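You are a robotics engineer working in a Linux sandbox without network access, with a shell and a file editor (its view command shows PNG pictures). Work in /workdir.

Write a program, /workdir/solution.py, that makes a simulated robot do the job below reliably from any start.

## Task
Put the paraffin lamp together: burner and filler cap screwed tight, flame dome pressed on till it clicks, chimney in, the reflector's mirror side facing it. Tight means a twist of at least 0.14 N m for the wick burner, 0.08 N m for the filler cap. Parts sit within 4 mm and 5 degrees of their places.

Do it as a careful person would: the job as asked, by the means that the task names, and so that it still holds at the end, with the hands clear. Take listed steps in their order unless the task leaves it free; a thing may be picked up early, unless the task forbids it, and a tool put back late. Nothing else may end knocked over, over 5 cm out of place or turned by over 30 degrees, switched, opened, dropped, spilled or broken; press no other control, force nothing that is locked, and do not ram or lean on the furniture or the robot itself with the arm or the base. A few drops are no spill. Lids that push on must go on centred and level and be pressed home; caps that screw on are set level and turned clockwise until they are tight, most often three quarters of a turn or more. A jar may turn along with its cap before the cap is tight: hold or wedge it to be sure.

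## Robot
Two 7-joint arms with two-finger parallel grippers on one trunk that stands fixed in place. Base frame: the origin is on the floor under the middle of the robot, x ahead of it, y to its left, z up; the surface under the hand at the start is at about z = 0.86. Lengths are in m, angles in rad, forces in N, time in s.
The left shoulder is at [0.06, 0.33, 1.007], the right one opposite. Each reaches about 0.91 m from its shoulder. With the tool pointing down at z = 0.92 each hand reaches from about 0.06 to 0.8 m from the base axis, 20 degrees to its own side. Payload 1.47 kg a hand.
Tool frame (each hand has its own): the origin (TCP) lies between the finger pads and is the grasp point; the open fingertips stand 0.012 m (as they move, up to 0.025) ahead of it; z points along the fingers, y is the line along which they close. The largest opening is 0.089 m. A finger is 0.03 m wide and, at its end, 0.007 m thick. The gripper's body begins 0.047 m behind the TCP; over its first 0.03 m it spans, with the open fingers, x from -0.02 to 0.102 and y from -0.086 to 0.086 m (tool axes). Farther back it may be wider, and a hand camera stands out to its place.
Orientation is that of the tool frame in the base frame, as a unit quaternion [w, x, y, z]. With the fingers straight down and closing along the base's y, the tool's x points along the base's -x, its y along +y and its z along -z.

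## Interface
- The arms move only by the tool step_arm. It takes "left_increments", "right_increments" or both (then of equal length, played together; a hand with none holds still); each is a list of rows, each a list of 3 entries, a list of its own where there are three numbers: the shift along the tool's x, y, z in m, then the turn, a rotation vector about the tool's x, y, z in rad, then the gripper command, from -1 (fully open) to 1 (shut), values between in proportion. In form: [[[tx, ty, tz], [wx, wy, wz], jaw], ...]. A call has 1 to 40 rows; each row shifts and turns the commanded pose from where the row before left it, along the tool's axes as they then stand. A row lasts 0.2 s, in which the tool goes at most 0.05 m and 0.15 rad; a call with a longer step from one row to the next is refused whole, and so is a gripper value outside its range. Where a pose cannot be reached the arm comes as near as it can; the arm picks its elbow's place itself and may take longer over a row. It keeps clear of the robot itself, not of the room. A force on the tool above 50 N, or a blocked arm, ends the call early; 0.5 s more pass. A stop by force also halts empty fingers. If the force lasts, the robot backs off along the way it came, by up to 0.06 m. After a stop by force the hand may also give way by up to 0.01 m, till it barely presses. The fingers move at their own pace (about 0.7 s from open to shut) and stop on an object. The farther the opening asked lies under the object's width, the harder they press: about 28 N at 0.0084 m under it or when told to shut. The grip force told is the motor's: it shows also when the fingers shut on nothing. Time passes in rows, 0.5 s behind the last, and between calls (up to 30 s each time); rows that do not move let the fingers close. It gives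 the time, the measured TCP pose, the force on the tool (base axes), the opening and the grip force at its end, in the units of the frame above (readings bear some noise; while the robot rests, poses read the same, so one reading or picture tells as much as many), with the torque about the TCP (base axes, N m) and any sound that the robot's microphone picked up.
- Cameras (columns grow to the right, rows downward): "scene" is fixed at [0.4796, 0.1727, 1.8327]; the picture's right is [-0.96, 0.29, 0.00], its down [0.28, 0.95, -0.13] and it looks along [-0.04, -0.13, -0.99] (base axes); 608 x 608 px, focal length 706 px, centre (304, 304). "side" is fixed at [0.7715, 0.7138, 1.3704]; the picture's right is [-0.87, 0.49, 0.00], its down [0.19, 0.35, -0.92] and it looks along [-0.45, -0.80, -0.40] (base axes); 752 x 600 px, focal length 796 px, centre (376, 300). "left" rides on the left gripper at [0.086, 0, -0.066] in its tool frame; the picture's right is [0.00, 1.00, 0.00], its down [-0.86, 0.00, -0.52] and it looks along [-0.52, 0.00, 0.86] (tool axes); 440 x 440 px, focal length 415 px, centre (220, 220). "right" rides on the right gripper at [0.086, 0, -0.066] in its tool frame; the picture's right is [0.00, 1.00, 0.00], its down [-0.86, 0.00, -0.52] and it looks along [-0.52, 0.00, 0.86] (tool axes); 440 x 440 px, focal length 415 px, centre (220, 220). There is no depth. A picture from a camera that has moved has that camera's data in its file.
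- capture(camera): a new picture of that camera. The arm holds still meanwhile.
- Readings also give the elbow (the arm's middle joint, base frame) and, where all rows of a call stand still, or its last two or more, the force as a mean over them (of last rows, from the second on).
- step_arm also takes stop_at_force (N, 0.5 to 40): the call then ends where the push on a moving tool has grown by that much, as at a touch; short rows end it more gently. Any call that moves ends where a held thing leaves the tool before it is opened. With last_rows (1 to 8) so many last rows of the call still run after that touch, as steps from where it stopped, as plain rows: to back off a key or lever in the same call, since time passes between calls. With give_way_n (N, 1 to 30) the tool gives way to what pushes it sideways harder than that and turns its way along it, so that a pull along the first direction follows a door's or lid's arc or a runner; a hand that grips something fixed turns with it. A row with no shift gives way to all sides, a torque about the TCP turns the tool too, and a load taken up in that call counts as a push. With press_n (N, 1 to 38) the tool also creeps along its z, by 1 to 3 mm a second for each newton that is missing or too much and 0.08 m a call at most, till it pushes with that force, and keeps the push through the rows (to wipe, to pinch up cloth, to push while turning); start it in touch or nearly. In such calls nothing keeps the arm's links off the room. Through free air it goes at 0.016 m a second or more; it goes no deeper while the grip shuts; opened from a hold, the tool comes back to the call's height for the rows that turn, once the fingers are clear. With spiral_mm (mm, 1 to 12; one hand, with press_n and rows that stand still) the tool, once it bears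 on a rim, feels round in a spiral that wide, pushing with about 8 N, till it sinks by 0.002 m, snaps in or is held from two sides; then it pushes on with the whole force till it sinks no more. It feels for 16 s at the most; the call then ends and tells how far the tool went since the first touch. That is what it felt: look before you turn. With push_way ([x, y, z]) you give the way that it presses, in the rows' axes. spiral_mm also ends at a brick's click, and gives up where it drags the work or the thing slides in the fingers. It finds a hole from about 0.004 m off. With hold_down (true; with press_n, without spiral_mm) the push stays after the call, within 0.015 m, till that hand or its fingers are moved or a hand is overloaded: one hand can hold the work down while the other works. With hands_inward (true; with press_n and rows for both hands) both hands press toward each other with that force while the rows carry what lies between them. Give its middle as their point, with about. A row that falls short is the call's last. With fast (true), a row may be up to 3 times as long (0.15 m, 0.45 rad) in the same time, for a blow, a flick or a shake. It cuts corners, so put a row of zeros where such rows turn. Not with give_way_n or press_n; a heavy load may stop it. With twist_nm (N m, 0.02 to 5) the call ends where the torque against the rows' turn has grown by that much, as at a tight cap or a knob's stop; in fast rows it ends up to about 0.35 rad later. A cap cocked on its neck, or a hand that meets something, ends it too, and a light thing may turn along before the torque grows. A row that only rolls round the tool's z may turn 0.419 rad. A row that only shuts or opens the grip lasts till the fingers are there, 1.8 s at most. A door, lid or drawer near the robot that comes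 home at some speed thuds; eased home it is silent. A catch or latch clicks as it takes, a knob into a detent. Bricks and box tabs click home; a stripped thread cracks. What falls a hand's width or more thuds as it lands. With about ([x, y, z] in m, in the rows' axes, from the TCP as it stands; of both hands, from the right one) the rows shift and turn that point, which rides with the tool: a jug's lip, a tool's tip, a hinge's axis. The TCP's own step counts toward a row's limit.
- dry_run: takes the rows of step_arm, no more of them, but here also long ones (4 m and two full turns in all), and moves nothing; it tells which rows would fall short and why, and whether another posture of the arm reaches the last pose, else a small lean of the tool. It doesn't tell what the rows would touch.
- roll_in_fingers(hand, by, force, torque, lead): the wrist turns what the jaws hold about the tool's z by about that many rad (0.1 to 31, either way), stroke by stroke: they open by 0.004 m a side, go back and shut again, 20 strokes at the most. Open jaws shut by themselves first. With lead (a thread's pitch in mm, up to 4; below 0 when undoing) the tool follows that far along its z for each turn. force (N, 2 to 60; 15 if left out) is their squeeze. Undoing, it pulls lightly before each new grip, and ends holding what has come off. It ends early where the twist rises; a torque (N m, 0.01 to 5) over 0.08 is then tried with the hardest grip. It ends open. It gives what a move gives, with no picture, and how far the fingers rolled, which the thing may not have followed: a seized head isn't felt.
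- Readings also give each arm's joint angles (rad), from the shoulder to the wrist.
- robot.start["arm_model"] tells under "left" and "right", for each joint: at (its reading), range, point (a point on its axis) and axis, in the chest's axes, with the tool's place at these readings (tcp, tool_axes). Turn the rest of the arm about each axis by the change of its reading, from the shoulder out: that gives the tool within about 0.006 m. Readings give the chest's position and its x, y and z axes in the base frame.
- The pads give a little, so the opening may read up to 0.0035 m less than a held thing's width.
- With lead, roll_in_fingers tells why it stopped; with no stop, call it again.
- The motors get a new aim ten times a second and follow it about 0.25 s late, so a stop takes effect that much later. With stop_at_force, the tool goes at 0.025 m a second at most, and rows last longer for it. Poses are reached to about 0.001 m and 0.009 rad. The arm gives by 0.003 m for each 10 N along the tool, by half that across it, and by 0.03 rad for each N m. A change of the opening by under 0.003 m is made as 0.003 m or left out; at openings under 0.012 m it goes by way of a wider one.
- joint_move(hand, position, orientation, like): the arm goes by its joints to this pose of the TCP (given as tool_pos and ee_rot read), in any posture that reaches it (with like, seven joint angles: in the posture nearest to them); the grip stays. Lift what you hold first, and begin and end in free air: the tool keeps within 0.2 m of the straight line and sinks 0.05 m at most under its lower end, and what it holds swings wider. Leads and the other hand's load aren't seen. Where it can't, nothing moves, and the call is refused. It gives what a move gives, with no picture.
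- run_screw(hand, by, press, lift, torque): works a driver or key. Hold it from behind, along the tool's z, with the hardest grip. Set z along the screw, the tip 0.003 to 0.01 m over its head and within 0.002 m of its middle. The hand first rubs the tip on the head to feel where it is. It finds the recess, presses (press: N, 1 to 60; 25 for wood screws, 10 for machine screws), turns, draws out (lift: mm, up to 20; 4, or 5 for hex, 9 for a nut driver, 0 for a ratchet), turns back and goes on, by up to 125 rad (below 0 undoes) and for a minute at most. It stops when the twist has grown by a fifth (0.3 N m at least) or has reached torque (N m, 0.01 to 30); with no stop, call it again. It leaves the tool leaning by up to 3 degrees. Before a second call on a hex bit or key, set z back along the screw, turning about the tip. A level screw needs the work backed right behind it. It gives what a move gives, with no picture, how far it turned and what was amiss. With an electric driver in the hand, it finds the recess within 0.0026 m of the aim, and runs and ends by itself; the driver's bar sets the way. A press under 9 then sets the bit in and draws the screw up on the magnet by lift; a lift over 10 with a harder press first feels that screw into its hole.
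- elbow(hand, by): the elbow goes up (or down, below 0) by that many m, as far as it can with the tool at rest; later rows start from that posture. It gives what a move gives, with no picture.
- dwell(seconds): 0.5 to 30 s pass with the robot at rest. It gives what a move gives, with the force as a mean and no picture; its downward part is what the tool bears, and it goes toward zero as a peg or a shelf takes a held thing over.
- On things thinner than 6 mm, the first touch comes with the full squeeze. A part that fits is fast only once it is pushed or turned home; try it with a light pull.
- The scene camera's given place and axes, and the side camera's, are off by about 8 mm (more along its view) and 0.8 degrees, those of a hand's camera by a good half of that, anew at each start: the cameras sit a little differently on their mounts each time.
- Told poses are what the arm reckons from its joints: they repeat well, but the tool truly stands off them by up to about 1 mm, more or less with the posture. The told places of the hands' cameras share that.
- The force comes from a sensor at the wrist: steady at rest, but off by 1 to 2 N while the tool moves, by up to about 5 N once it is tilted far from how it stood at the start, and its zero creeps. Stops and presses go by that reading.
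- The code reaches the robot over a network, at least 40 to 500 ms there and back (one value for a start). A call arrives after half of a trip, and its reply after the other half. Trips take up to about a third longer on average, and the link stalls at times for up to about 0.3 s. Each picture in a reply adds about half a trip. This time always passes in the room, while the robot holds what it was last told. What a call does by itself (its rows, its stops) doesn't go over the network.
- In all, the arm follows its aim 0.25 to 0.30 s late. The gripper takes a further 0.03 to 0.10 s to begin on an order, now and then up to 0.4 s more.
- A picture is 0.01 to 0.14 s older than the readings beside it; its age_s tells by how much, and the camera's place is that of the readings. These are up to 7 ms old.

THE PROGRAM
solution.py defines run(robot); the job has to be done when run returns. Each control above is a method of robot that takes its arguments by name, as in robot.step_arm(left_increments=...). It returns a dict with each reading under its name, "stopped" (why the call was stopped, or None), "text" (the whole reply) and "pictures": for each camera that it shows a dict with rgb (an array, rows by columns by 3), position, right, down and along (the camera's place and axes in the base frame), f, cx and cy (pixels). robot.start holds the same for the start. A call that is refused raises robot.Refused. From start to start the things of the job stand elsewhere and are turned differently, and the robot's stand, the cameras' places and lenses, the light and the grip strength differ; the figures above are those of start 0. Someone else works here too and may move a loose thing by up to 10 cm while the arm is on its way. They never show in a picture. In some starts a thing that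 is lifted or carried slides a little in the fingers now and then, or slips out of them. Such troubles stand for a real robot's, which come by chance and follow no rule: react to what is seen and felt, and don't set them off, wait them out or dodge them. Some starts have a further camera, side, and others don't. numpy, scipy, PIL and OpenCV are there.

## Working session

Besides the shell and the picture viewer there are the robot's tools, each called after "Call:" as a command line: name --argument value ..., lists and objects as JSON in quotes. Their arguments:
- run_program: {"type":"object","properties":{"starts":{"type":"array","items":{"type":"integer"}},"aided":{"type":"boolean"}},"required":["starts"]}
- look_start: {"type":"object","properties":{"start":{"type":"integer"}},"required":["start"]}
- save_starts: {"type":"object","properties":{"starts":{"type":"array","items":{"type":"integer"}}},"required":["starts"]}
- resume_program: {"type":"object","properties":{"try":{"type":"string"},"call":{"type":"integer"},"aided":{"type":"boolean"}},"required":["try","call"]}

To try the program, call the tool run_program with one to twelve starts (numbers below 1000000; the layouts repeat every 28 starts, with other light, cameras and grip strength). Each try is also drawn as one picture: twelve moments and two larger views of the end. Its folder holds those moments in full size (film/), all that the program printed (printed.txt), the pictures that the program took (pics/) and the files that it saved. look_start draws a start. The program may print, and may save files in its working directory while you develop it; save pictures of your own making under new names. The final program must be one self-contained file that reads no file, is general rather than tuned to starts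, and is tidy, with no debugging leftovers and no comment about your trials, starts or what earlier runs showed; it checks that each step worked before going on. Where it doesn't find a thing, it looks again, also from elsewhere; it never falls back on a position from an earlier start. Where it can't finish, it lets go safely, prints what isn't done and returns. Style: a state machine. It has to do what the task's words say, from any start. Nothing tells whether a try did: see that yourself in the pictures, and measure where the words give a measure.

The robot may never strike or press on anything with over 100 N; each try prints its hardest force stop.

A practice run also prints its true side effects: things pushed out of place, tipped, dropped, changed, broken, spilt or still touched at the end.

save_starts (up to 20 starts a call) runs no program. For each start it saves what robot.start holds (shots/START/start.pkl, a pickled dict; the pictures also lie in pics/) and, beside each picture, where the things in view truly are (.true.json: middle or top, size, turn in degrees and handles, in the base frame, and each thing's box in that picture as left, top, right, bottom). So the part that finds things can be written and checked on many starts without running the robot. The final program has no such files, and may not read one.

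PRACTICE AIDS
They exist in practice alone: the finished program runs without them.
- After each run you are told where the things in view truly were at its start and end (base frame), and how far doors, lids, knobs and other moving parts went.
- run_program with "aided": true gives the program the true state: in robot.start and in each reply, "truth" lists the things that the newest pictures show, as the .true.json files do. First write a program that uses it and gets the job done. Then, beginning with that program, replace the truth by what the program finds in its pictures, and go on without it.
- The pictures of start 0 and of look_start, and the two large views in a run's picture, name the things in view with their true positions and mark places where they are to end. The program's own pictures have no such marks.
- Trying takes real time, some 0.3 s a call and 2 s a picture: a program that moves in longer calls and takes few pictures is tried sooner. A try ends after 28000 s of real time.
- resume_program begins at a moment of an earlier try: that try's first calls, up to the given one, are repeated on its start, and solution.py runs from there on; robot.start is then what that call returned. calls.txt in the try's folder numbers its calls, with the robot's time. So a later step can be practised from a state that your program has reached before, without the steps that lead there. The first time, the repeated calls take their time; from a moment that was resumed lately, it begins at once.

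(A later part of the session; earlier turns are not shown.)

View /workdir/work/scene0.png

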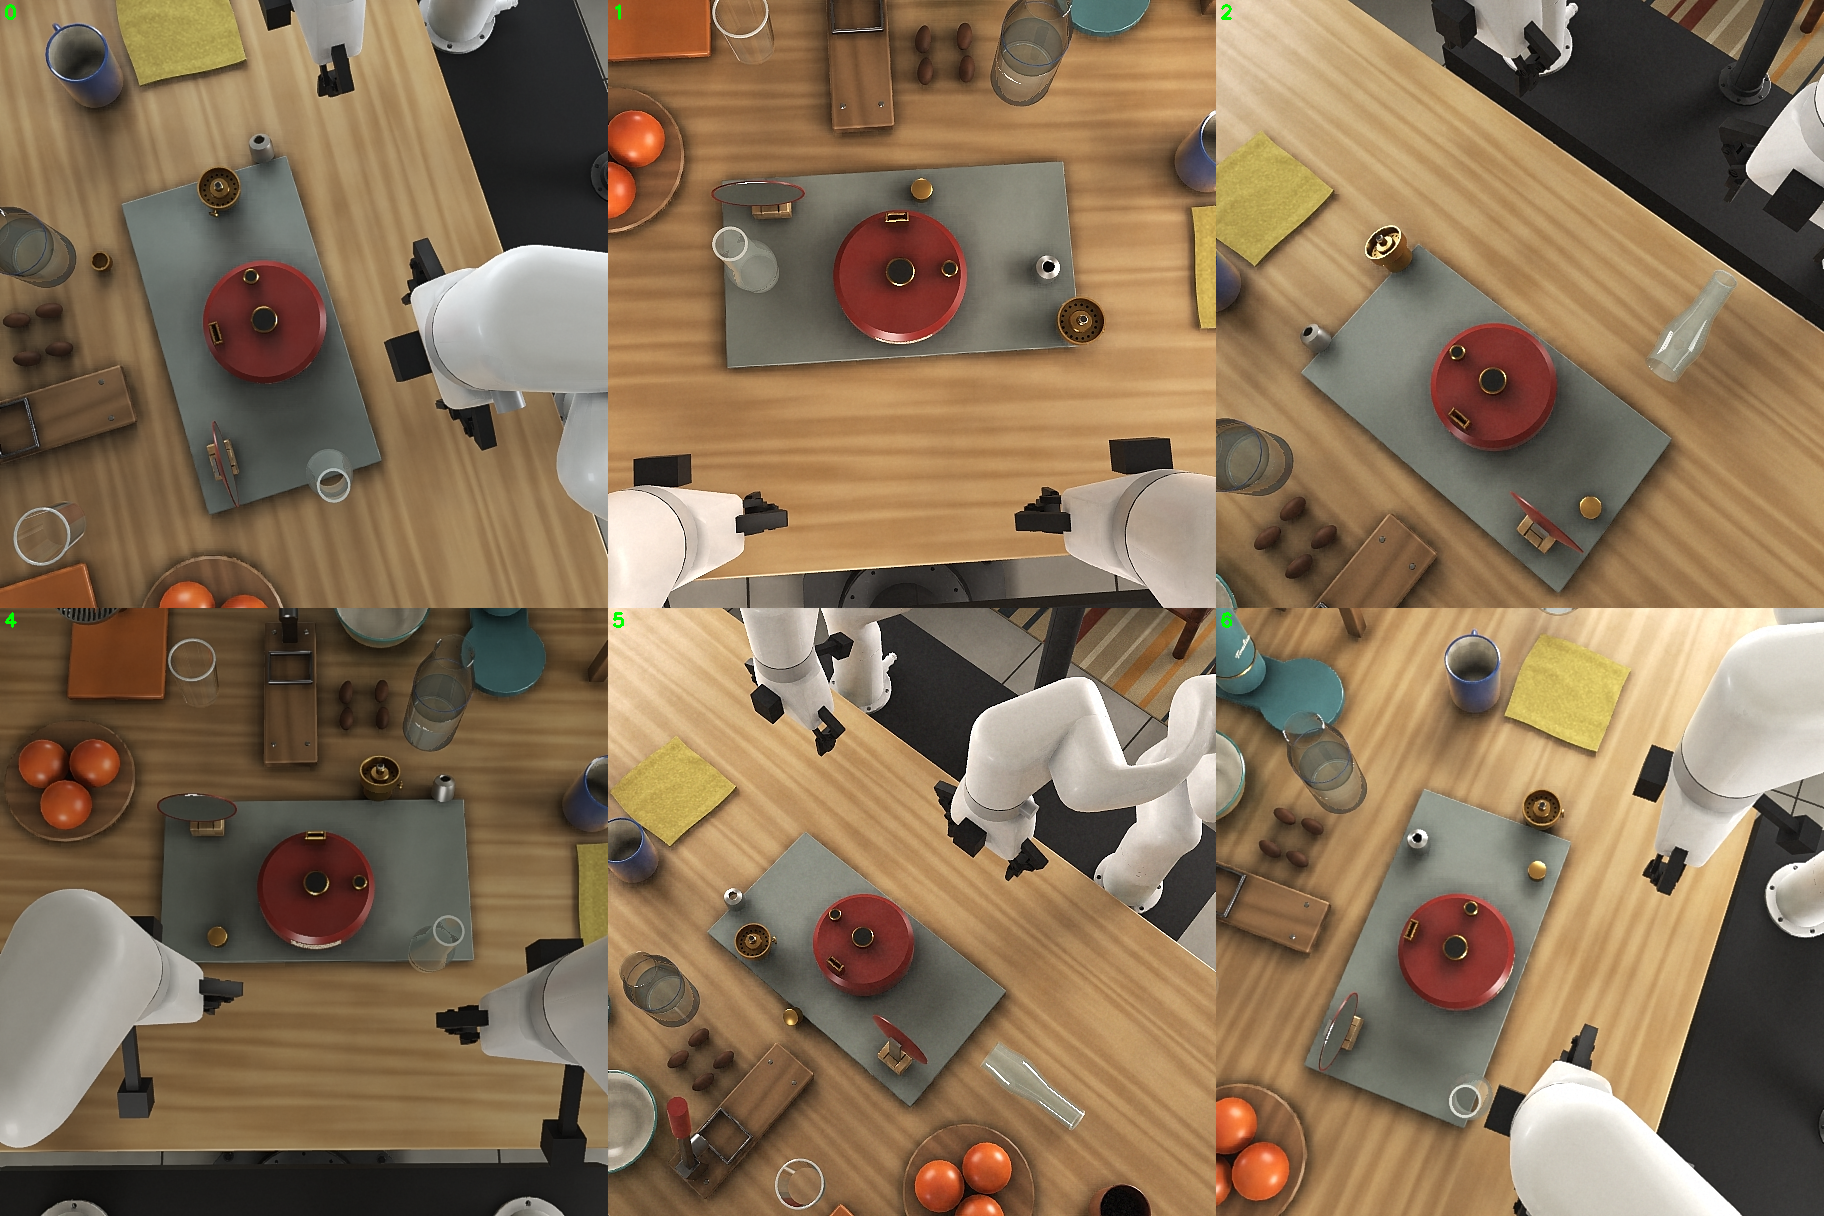

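View /workdir/work/scene1.png

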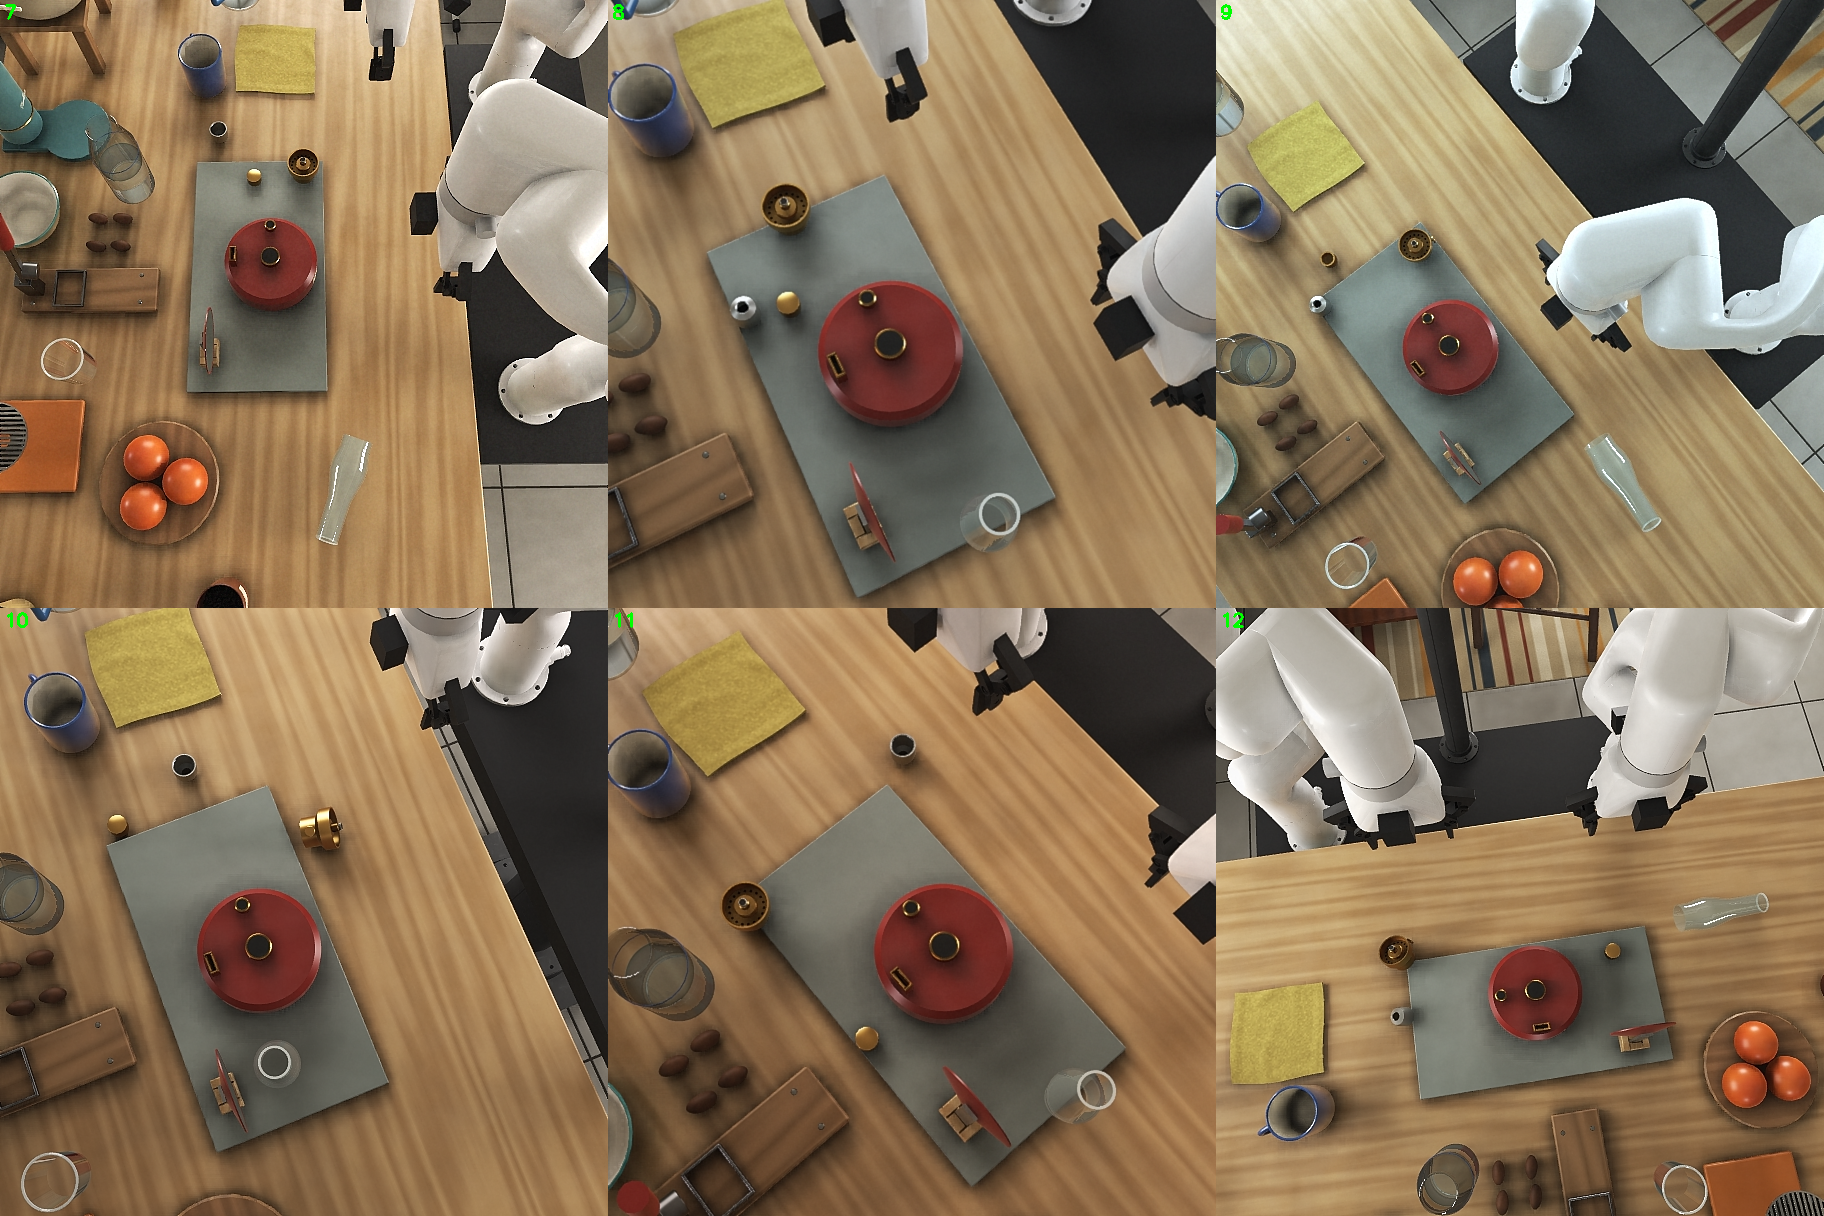

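View /workdir/work/scene2.png

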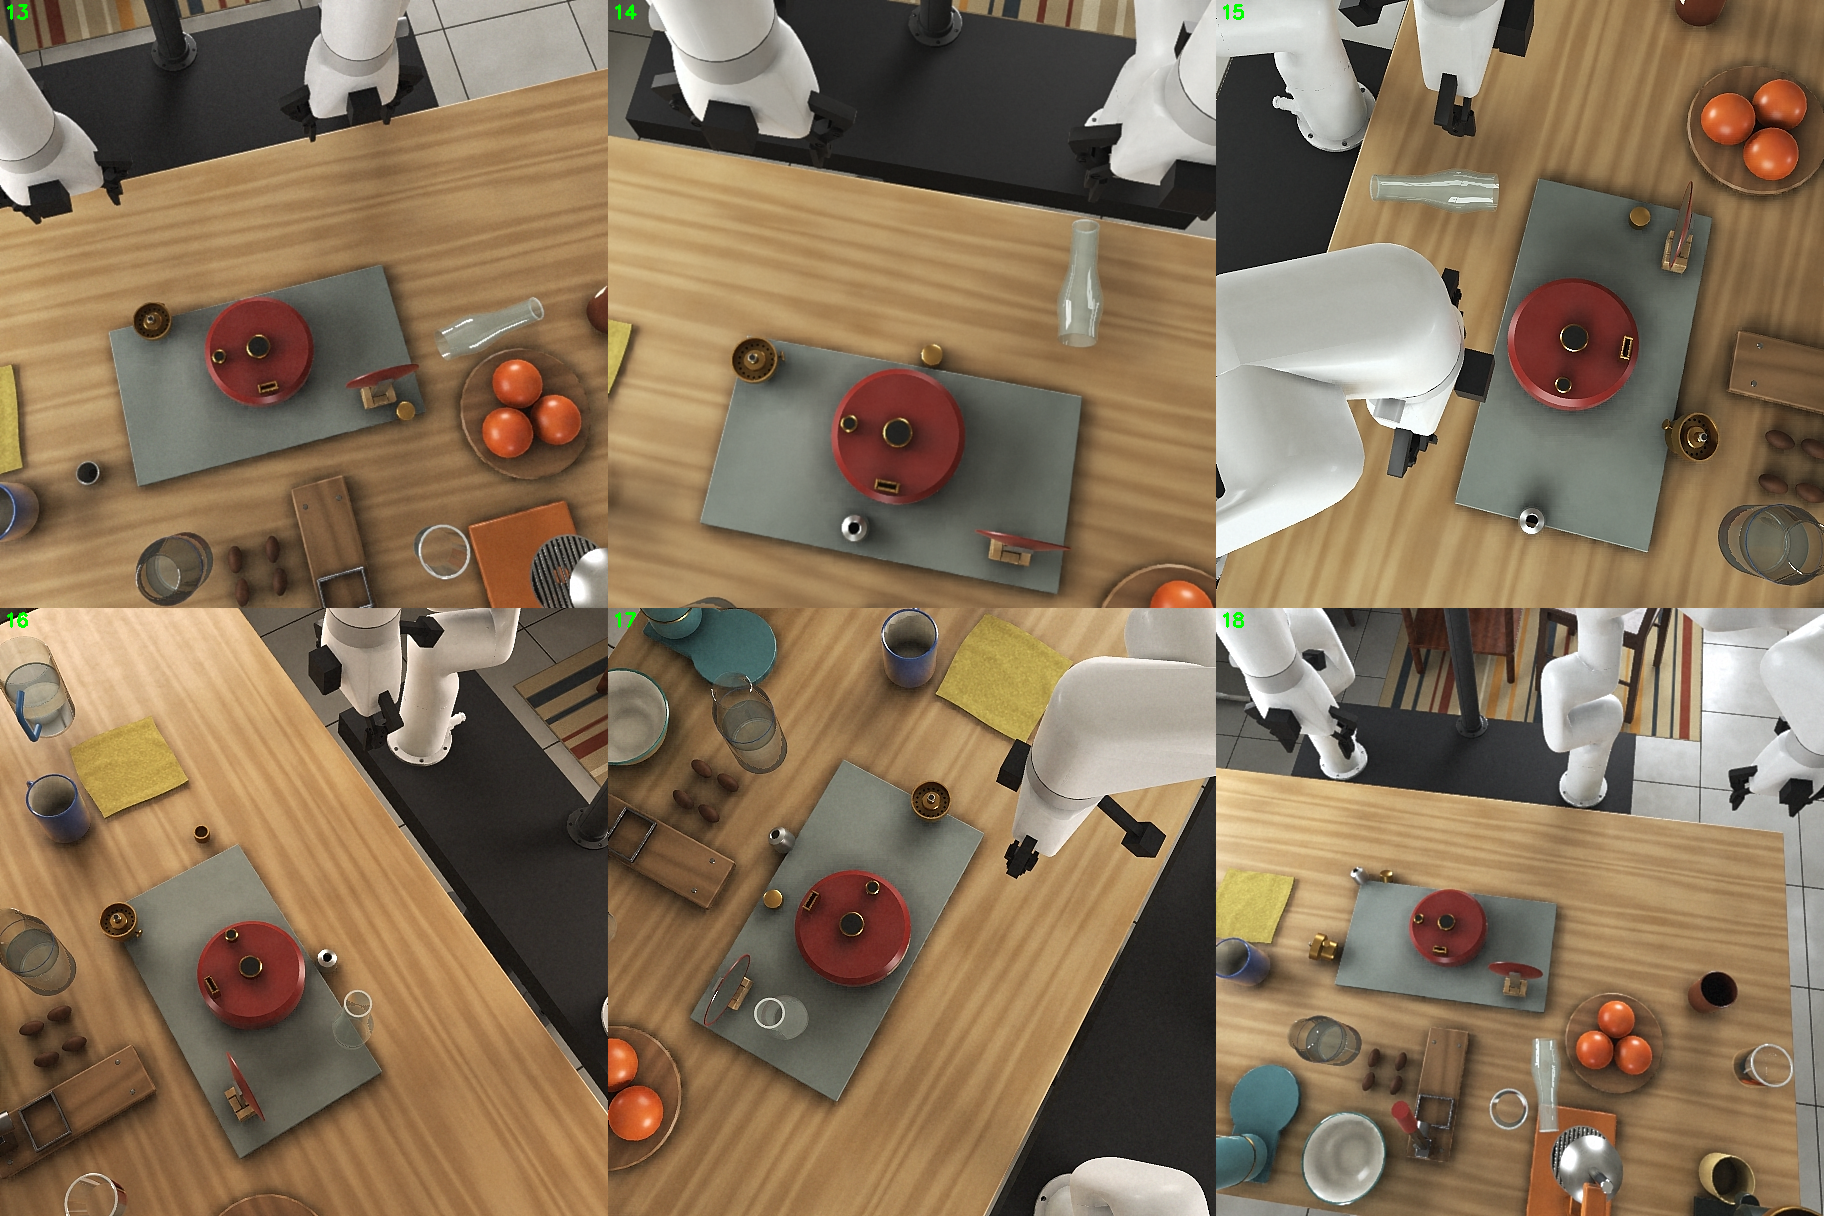

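View /workdir/work/scene3.png

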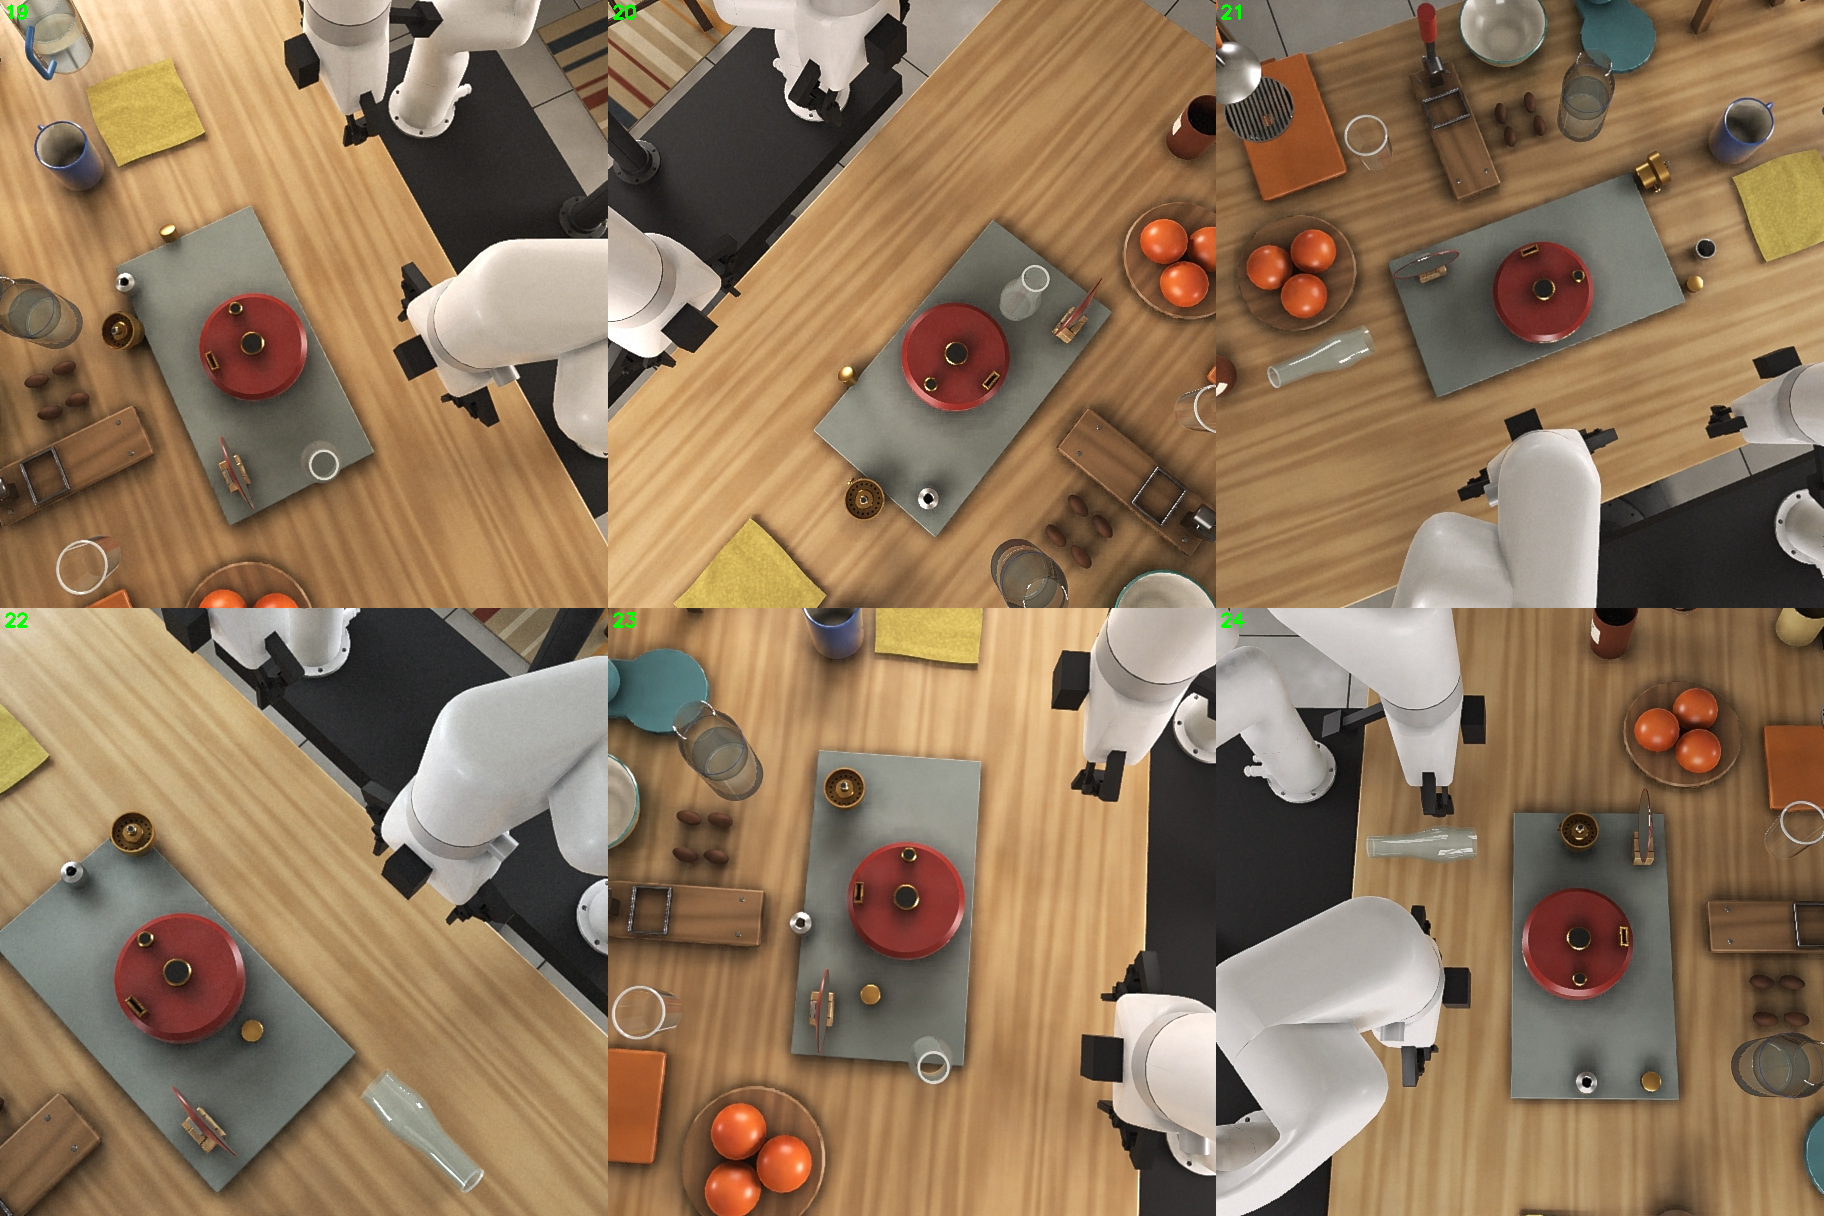

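View /workdir/work/scene4.png

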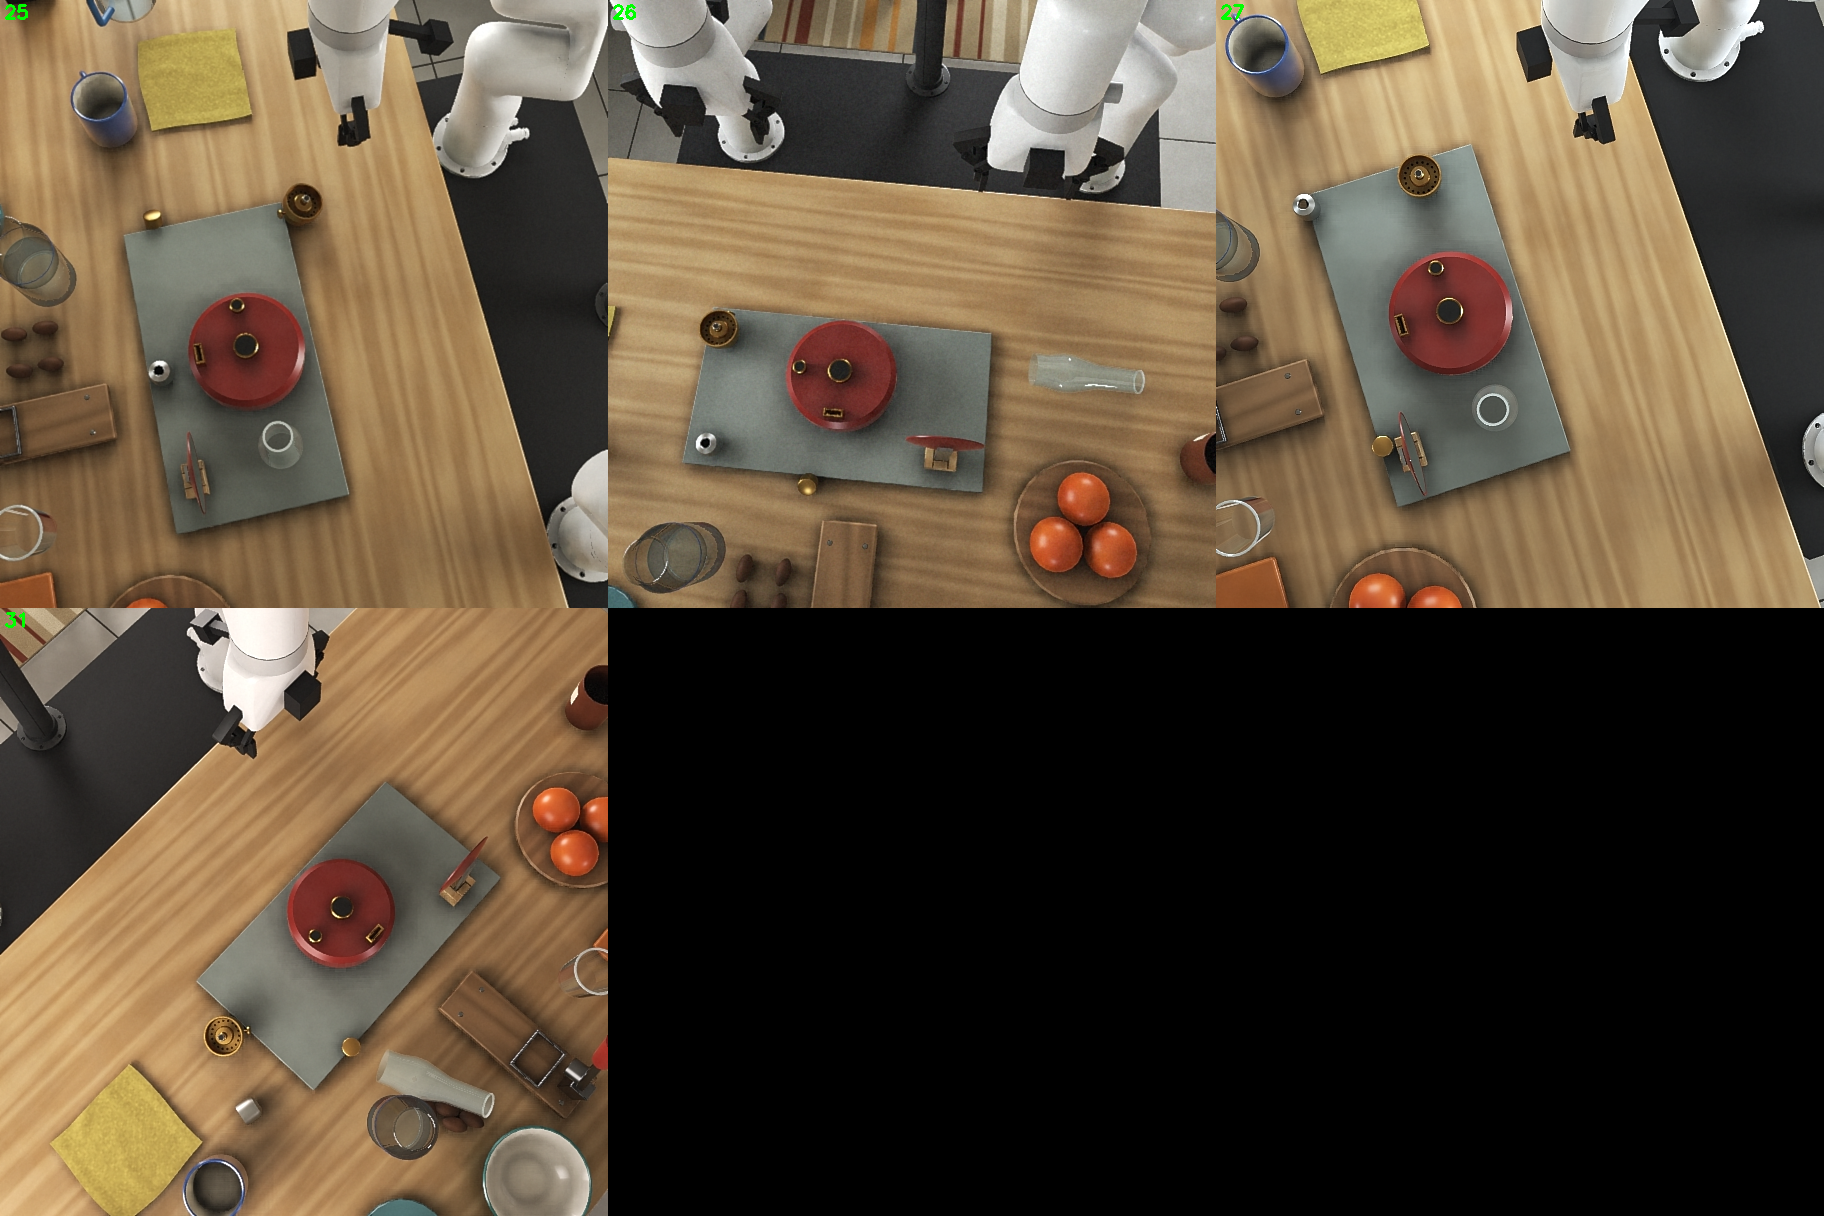

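```bash
cd /workdir; cat > work/lib0.py <<'E'
import numpy as np, pickle, time
from scipy.spatial.transform import Rotation as Rot
def q2R(q): return Rot.from_quat([q[1],q[2],q[3],q[0]]).as_matrix()
def R2q(R):
    x,y,z,w=Rot.from_matrix(R).as_quat(); return [float(w),float(x),float(y),float(z)]
def Rz(a): return Rot.from_rotvec([0,0,a]).as_matrix()
def Ry(a): return Rot.from_rotvec([0,a,0]).as_matrix()
def Rx(a): return Rot.from_rotvec([a,0,0]).as_matrix()
DOWN=np.diag([-1.,1,-1])
CAMP=np.array([0.086,0,-0.066]); CAMA=np.array([-0.5176,0,0.8556])
class A:
    def __init__(s,robot):
        s.r=robot; s.last=robot.start; s.jaw={'left':-1,'right':-1}; s.log=[]
    def pose(s,h): return np.array(s.last[h+'_tool_pos']),q2R(s.last[h+'_ee_rot'])
    def note(s,o,tag):
        s.last=o
        print(tag,'t',o['time_s'],'stopped',o['stopped'],'pics',list(o.get('pictures',{})))
        return o
    def rows(s,h,p,R,ds=0.04,da=0.13):
        p0,R0=s.pose(h)
        w=Rot.from_matrix(R0.T@R).as_rotvec()
        n=int(max(1,np.ceil(np.linalg.norm(p-p0)/ds),np.ceil(np.linalg.norm(w)/da)))
        rows=[]
        for i in range(n):
            Ri=R0@Rot.from_rotvec(w*i/n).as_matrix()
            rows.append([(Ri.T@(p-p0)/n).tolist(),(w/n).tolist(),s.jaw[h]])
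        return rows
    def go(s,h,p,R,ds=0.04,da=0.13,**k):
        rows=s.rows(h,np.array(p),R,ds,da)
        for i in range(0,len(rows),40):
            o=s.note(s.r.step_arm(**{h+'_increments':rows[i:i+40]},**k),'go '+h)
            if o['stopped']: break
        p1,R1=s.pose(h)
        print('   err',np.round((p1-p)*1000,1),np.round(Rot.from_matrix(R1.T@R).as_rotvec(),4),o[h+'_joint angles'],'F',o[h+'_wrist_force'])
        return o
    def grip(s,h,j):
        s.jaw[h]=j
        o=s.note(s.r.step_arm(**{h+'_increments':[[[0,0,0],[0,0,0],j]]}),'grip')
        print('   w',o[h+'_gripper_width'],o[h+'_gripper_force']); return o
    def cap(s,c,tag=''):
        o=s.r.capture(camera=c); s.last=o
        s.log.append(dict(tag=tag,cam=c,o=o)); return o
    def look(s,h,t,d,R,tag=''):
        p=np.array(t)-R@CAMA*d-R@CAMP
        s.go(h,p,R); return s.cap(h,tag)
    def save(s,n='log.pkl'): pickle.dump(s.log,open(n,'wb'))
E
cat work/lib0.py > solution.py; cat >> solution.py <<'E'
def run(robot):
    import os
    print(os.getcwd(), os.path.exists('/workdir/work/lib0.py'), os.cpu_count())
    print([m for m in dir(robot) if not m.startswith('_')])
    a=A(robot)
    print(type(robot.start['truth']), robot.start['truth'])
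    T={t['name']:t for t in (robot.start['truth']['things'] if isinstance(robot.start['truth'],dict) else robot.start['truth'])}
    o=a.go('left',[0.3,0.4,1.2],DOWN)
    print(o['text']); print(o.keys())
    b=T['wick burner']['centre']
    for yaw in (0,0.8):
        for pit in (0.5,0,-0.4):
            a.look('right',b,0.2,Rz(yaw)@Ry(pit)@DOWN,'burner')
    a.go('right',[0.4,-0.1,1.1],DOWN)
    t=np.array(T['lamp tank']['centre'])+[0,0,0.04]
    for pit in (0.5,0,-0.4):
        a.look('right',t,0.22,Rz(0.8)@Ry(pit)@DOWN,'tank')
    a.cap('scene'); a.cap('side')
    a.save()
E
```

```text
(no output)
```

Call:
run_program --starts '[21]' --aided true

```text
start 21: the program crashed; ended at 6 s after 3 calls; force stops 0; side effects: none; picture: runs/003_start21/film.png
truly, at the start (base frame, m): lamp chimney middle [0.627, 0.344, 0.887], turned -175.0 degrees; lamp reflector middle [0.695, 0.13, 0.95], turned -90.0 degrees; filler cap middle [0.524, -0.269, 0.869], turned -128.0 degrees; wick burner middle [0.723, -0.279, 0.886], turned -16.0 degrees; flame dome middle [0.571, -0.305, 0.875], turned 116.0 degrees; lamp tank middle [0.597, -0.025, 0.913], turned -90.0 degrees; lamp board middle [0.622, -0.025, 0.88], turned -90.0 degrees
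truly, at the end (base frame, m): lamp chimney middle [0.627, 0.344, 0.887], turned -175.0 degrees; lamp reflector middle [0.695, 0.13, 0.95], turned -90.0 degrees; filler cap middle [0.524, -0.269, 0.869], turned -128.0 degrees; wick burner middle [0.723, -0.279, 0.886], turned -16.0 degrees; flame dome middle [0.571, -0.305, 0.875], turned 116.0 degrees; mug middle [0.736, -0.447, 0.906], turned -70.0 degrees; soda bottle middle [0.86, -0.2, 0.96], turned -90.0 degrees; lamp tank middle [0.597, -0.025, 0.913], turned -90.0 degrees; lamp board middle [0.622, -0.025, 0.88], turned -90.0 degrees; wiping cloth middle [0.593, -0.483, 0.863], its own corners [[0.515, -0.399, 0.866], [0.51, -0.556, 0.863], [0.667, -0.564, 0.865], [0.672, -0.406, 0.863]], 100% lying open; pecan middle [0.875, -0.13, 0.87], turned -10.0 degrees; pecan middle [0.875, -0.075, 0.87], turned -10.0 degrees; pecan middle [0.92, -0.13, 0.87], turned -10.0 degrees; pecan middle [0.92, -0.075, 0.87], turned -10.0 degrees; nut cracker lever middle [0.974, 0.01, 1.066], turned to -75.0 degrees (shut -75.0, open 4.0); nut cracker middle [0.92, 0.01, 0.897], turned -90.0 degrees
truly, parts that move: nut cracker lever turns from -75 (shut) to 4 (open) degrees: -75 at the start, -75 to -75 on the way, -75 at the end
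 0.04], 'yaw': -90.0, 'tilt': 0, 'foot_top_z': [0.86, 0.9]}]
go left t 2.5 stopped None pics []
   err [ 0.2 -0.1 -0.6] [-0.002  0.002  0.   ] [0.754, -0.813, -0.464, 1.89, -0.361, 1.979, -2.869] F [0.0, -0.8, 0.3]
time_s: 2.5
left_tool_pos: [0.3002, 0.3999, 1.1994]
left_ee_rot: [0.001, 0.0, 1.0, -0.001]
left_wrist_force: [0.0, -0.8, 0.3]
left_wrist_torque: [0.09, 0.01, 0.0]
left_gripper_width: 0.0888
left_gripper_force: 0.1
left_joint angles: [0.754, -0.813, -0.464, 1.89, -0.361, 1.979, -2.869]
left_elbow: [-0.0559, 0.4711, 1.242]
right_tool_pos: [0.3464, -0.1828, 1.1803]
right_ee_rot: [0.0, 0.001, 1.0, 0.0]
right_wrist_force: [0.0, -0.1, -0.1]
right_wrist_torque: [0.01, 0.0, 0.0]
right_gripper_width: 0.0888
right_gripper_force: 0.1
right_joint angles: [1.22, -0.532, -0.475, 1.841, -0.239, 1.777, -2.388]
right_elbow: [0.0449, -0.44, 1.2831]
left joints allow a turn about the tool's z of: [1.222, -6.283]
chest position: [-0.0, -0.0002, 1.007]
chest axes: [[1.0, 0.0, 0.0], [0.0, 1.0, 0.0002], [0.0, -0.0002, 1.0]]
dict_keys(['stopped', 'text', 'time_s', 'left_tool_pos', 'left_ee_rot', 'left_wrist_force', 'left_wrist_torque', 'left_gripper_width', 'left_gripper_force', 'left_joint angles', 'left_elbow', 'right_tool_pos', 'right_ee_rot', 'right_wrist_force', 'right_wrist_torque', 'right_gripper_width', 'right_gripper_force', 'right_joint angles', 'right_elbow', "left joints allow a turn about the tool's z of", 'chest position', 'chest axes', 'truth', 'pictures'])
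go right t 5.9 stopped None pics []
   err [-138.7   32.8   62.8] [0.0014 0.1704 0.0024] [0.161, 0.827, -0.103, 0.557, 0.115, 2.089, -3.025] F [-0.2, -0.1, 0.0]
Traceback (most recent call last):
  File "solution.py", line 59, in run
    a.look('right',b,0.2,Rz(yaw)@Ry(pit)@DOWN,'burner')
    ~~~~~~^^^^^^^^^^^^^^^^^^^^^^^^^^^^^^^^^^^^^^^^^^^^^
  File "solution.py", line 45, in look
    s.go(h,p,R); return s.cap(h,tag)
    ~~~~^^^^^^^
  File "solution.py", line 29, in go
    rows=s.rows(h,np.array(p),R,ds,da)
  File "solution.py", line 20, in rows
    p0,R0=s.pose(h)
          ~~~~~~^^^
  File "solution.py", line 14, in pose
    def pose(s,h): return np.array(s.last[h+'_tool_pos']),q2R(s.last[h+'_ee_rot'])
                                   ~~~~~~^^^^^^^^^^^^^^^
KeyError: 'right_tool_pos'
```

```bash
cd /workdir; ls runs/003_start21 runs/003_start21/*/; cat runs/003_start21/calls.txt; head -c 1500 runs/003_start21/printed.txt
```

```text
runs/003_start21:
calls.txt
film
film.png
pics
printed.txt
solution.py

runs/003_start21/film/:
00_0s.png
01_0s.png
02_0s.png
03_6s.png
04_6s.png
05_6s.png
06_6s.png
07_6s.png
08_6s.png
09_6s.png
10_6s.png
11_6s.png

runs/003_start21/pics/:
000_left.json
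000_left.png
000_right.json
000_right.png
000_scene.json
000_scene.png
000_side.json
000_side.png
004_right.json
004_right.png
1 2.5 s step_arm
2 5.9 s step_arm
3 6.1 s capture
/workdir/runs/003_start21 True 2
['Refused', 'start']
<class 'list'> [{'name': 'lamp chimney', 'centre': [0.627, 0.344, 0.887], 'size': [0.059, 0.059, 0.165], 'yaw': -175.0, 'tilt': 96, 'foot_top_z': [0.837, 0.937]}, {'name': 'lamp reflector', 'centre': [0.695, 0.13, 0.95], 'size': [0.104, 0.014, 0.157], 'yaw': -90.0, 'tilt': 2, 'foot_top_z': [0.872, 1.029]}, {'name': 'filler cap', 'centre': [0.524, -0.269, 0.869], 'size': [0.027, 0.027, 0.018], 'yaw': -128.0, 'tilt': 0, 'foot_top_z': [0.86, 0.878]}, {'name': 'wick burner', 'centre': [0.723, -0.279, 0.886], 'size': [0.058, 0.063, 0.053], 'yaw': -16.0, 'tilt': 74, 'foot_top_z': [0.839, 0.933]}, {'name': 'flame dome', 'centre': [0.571, -0.305, 0.875], 'size': [0.033, 0.033, 0.03], 'yaw': 116.0, 'tilt': 180, 'foot_top_z': [0.86, 0.89]}, {'name': 'lamp tank', 'centre': [0.597, -0.025, 0.913], 'size': [0.16, 0.16, 0.082], 'yaw': -90.0, 'tilt': 0, 'foot_top_z': [0.872, 0.954]}, {'name': 'lamp board', 'centre': [0.622, -0.025, 0.88], 'size': [0.44, 0.24, 0.04], 'yaw': -90.0, 'tilt': 0, 'foot_top_z': [0.86, 0.9]}]
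go left t 2.5 stopped None pics []
   err [ 0.2 -0.1 -0.6] [-0.002  0.002  0.   ] [0.754, -0.813, -0.464, 1.89, -0.361, 1.979, -2.869] F [0.0, -0.8, 0.3]
time_s: 2.5
left_tool_pos: [0.3002, 0.3999, 1.1994]
left_ee_rot: [0.001, 0.0, 1.0, -0.001]
left_wrist_force: [0.0, -0.8, 0.3]
left_wrist_torque: [0.09, 0.01, 0.0]
left_gripper_width: 0.0888
left_gripper_force: 0.1
left_joint angles: [0.754, -0.813, -0.464, 1.89, -0.361, 1.
```

```bash
cd /workdir; python3 - <<'E'
s=open('work/lib0.py').read()
s=s.replace("o=s.r.capture(camera=c); s.last=o\n        s.log.append(dict(tag=tag,cam=c,o=o)); return o","o=s.r.capture(camera=c)\n        s.log.append(dict(tag=tag,cam=c,pic=o['pictures'][c],truth=o.get('truth'),read={k:v for k,v in s.last.items() if k not in('pictures','truth')})); return o")
open('work/lib0.py','w').write(s)
E
cat work/lib0.py > solution.py; cat >> solution.py <<'E'
def run(robot):
    a=A(robot)
    T={t['name']:t for t in robot.start['truth']}
    o=a.go('left',[0.3,0.5,1.15],DOWN)
    b=np.array(T['wick burner']['centre'])
    for yaw,pit,d in ((0,0.5,0.18),(0,0,0.18),(0.8,0,0.18),(0.8,-0.4,0.18),(1.4,-0.4,0.18),(1.4,-0.75,0.2)):
        o=a.look('right',b,d,Rz(yaw)@Ry(pit)@DOWN,'burner')
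    print(o.keys(), o['text'])
    a.go('right',[0.45,-0.15,1.05],DOWN)
    t=np.array(T['lamp tank']['centre'])+[0,0,0.04]
    for yaw,pit,d in ((0,0.5,0.24),(0.8,0,0.22),(0.8,-0.5,0.22),(1.5,-0.7,0.22)):
        a.look('right',t,d,Rz(yaw)@Ry(pit)@DOWN,'tank')
    a.go('right',[0.45,-0.15,1.05],DOWN)
    for n in ('flame dome','filler cap'):
      b=np.array(T[n]['centre'])
      for yaw,pit,d in ((0,0.2,0.17),(0.3,-0.3,0.16),(0.3,-0.65,0.17)):
        o=a.look('right',b,d,Rz(yaw)@Ry(pit)@DOWN,n)
    a.go('right',[0.4,-0.25,1.1],DOWN)
    a.cap('scene'); a.cap('side')
    a.save()
E
```

```text
(no output)
```

Call:
run_program --starts '[6]' --aided true

```text
start 6: the program ran to its end; ended at 52 s after 38 calls; force stops 0; side effects: pressed on work table with the arm or base; picture: runs/004_start6/film.png
truly, at the start (base frame, m): lamp chimney middle [0.457, 0.149, 0.954], turned 77.0 degrees; lamp reflector middle [0.645, 0.13, 0.95], turned -90.0 degrees; filler cap middle [0.484, -0.18, 0.881], turned 25.0 degrees; wick burner middle [0.508, -0.27, 0.886], turned -69.0 degrees; flame dome middle [0.663, -0.16, 0.887], turned 58.0 degrees; lamp tank middle [0.547, -0.025, 0.913], turned -90.0 degrees; lamp board middle [0.572, -0.025, 0.88], turned -90.0 degrees
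truly, at the end (base frame, m): lamp chimney middle [0.457, 0.149, 0.954], turned 77.0 degrees; lamp reflector middle [0.645, 0.13, 0.95], turned -90.0 degrees; filler cap middle [0.484, -0.18, 0.881], turned 25.0 degrees; wick burner middle [0.508, -0.27, 0.886], turned -69.0 degrees; flame dome middle [0.663, -0.16, 0.887], turned 58.0 degrees; lamp tank middle [0.547, -0.025, 0.913], turned -90.0 degrees; wiping cloth middle [0.543, -0.483, 0.863], its own corners [[0.465, -0.399, 0.866], [0.46, -0.556, 0.863], [0.617, -0.564, 0.865], [0.622, -0.406, 0.863]], 100% lying open; lamp board middle [0.572, -0.025, 0.88], turned -90.0 degrees; mug middle [0.686, -0.447, 0.906], turned -70.0 degrees; coffee caddy middle [0.615, 0.52, 0.903], turned -90.0 degrees; soda bottle middle [0.81, -0.2, 0.96], turned -90.0 degrees
truly, parts that move: nut cracker lever turns from -75 (shut) to 4 (open) degrees: -75 at the start, -75 to -75 on the way, -75 at the end
 [-0.2551 -0.0935 -0.5023] [1.745, -1.775, -0.993, 2.351, -1.4, 1.808, -3.058] F [-0.3, -1.7, -0.3]
go right t 19.7 stopped stopped in row 2 (right hand): the arm was blocked (forearm on something outside); the commanded pose is now the measured one pics []
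   err [-16.4  34.4  28.8] [-0.3593 -0.4214 -0.4583] [1.742, -1.761, -0.949, 2.34, -1.374, 1.817, -3.054] F [0.3, -0.1, 0.0]
dict_keys(['stopped', 'text', 'taken', 'truth', 'pictures']) taken
go right t 22.3 stopped None pics []
   err [ 0.9 -0.2 -0.1] [-0.004  0.     0.   ] [2.279, -1.148, -1.047, 1.887, -0.981, 1.885, -1.908] F [0.3, -0.4, -0.4]
go right t 26.1 stopped None pics []
   err [-36.6 -33.9 -12.1] [0.0039 0.1381 0.001 ] [0.436, 0.867, -0.037, 0.393, 0.215, 2.204, -2.634] F [-0.2, 0.2, 0.2]
go right t 28.6 stopped None pics []
   err [-0.9  0.4  1. ] [-0.0031  0.0074  0.0056] [-0.38, 0.545, 1.314, 1.403, -0.529, 1.578, -3.061] F [-0.1, 0.2, 0.3]
go right t 30.8 stopped None pics []
   err [-0.  -0.5  0.2] [ 0.0015 -0.0047 -0.008 ] [-1.319, 0.768, 2.039, 2.222, -0.81, 0.901, -2.866] F [0.3, -0.3, 0.1]
go right t 32.9 stopped None pics []
   err [-24.2  19.3   7.9] [-0.1942 -0.0968 -0.2817] [-0.829, 1.791, 2.227, 2.103, -1.463, 1.644, -3.058] F [0.2, 0.5, 0.3]
go right t 36.0 stopped None pics []
   err [ 0.1 -1.   0.6] [0.002 0.    0.004] [-0.768, 1.293, 2.168, 1.873, -1.082, 2.019, -1.841] F [0.4, 0.1, 0.2]
go right t 38.6 stopped None pics []
   err [-2.5 -1.9 -1.1] [ 0.0084 -0.0063 -0.0032] [0.038, 1.225, 1.531, 0.38, -1.295, 2.058, -2.656] F [0.8, -1.2, 0.1]
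go right t 41.0 stopped None pics []
   err [ 2.1  1.9 -0.6] [-0.0078  0.0012  0.0079] [-0.782, 1.248, 1.745, 1.723, -1.421, 1.457, -2.461] F [0.3, -0.3, -0.1]
go right t 42.7 stopped None pics []
   err [0.3 0.3 0.4] [ 0.001   0.0029 -0.0037] [-1.103, 1.316, 1.761, 2.173, -1.751, 1.138, -2.234] F [-0.1, 0.2, 0.0]
go right t 45.3 stopped None pics []
   err [-0.2  0.4  0.8] [-0.0022 -0.0023  0.0018] [-0.848, 1.148, 1.794, 1.785, -0.934, 1.787, -2.105] F [0.0, -0.1, 0.1]
go right t 47.5 stopped None pics []
   err [ 0.8 -0.8 -0.1] [ 0.0032  0.0009 -0.0001] [-1.229, 1.312, 2.002, 2.381, -1.319, 1.482, -2.211] F [0.3, 0.1, 0.2]
go right t 49.2 stopped None pics []
   err [-0.5 -0.1 -0.2] [-0.0056 -0.0002  0.0006] [-1.518, 1.463, 2.028, 2.766, -1.663, 1.286, -2.089] F [0.0, 0.3, -0.1]
go right t 51.6 stopped None pics []
   err [ 0.2 -0.2  0.3] [ 0.004 -0.004  0.002] [-1.297, 1.07, 2.302, 1.991, -0.761, 1.915, -2.103] F [-0.1, 0.4, -0.4]
```

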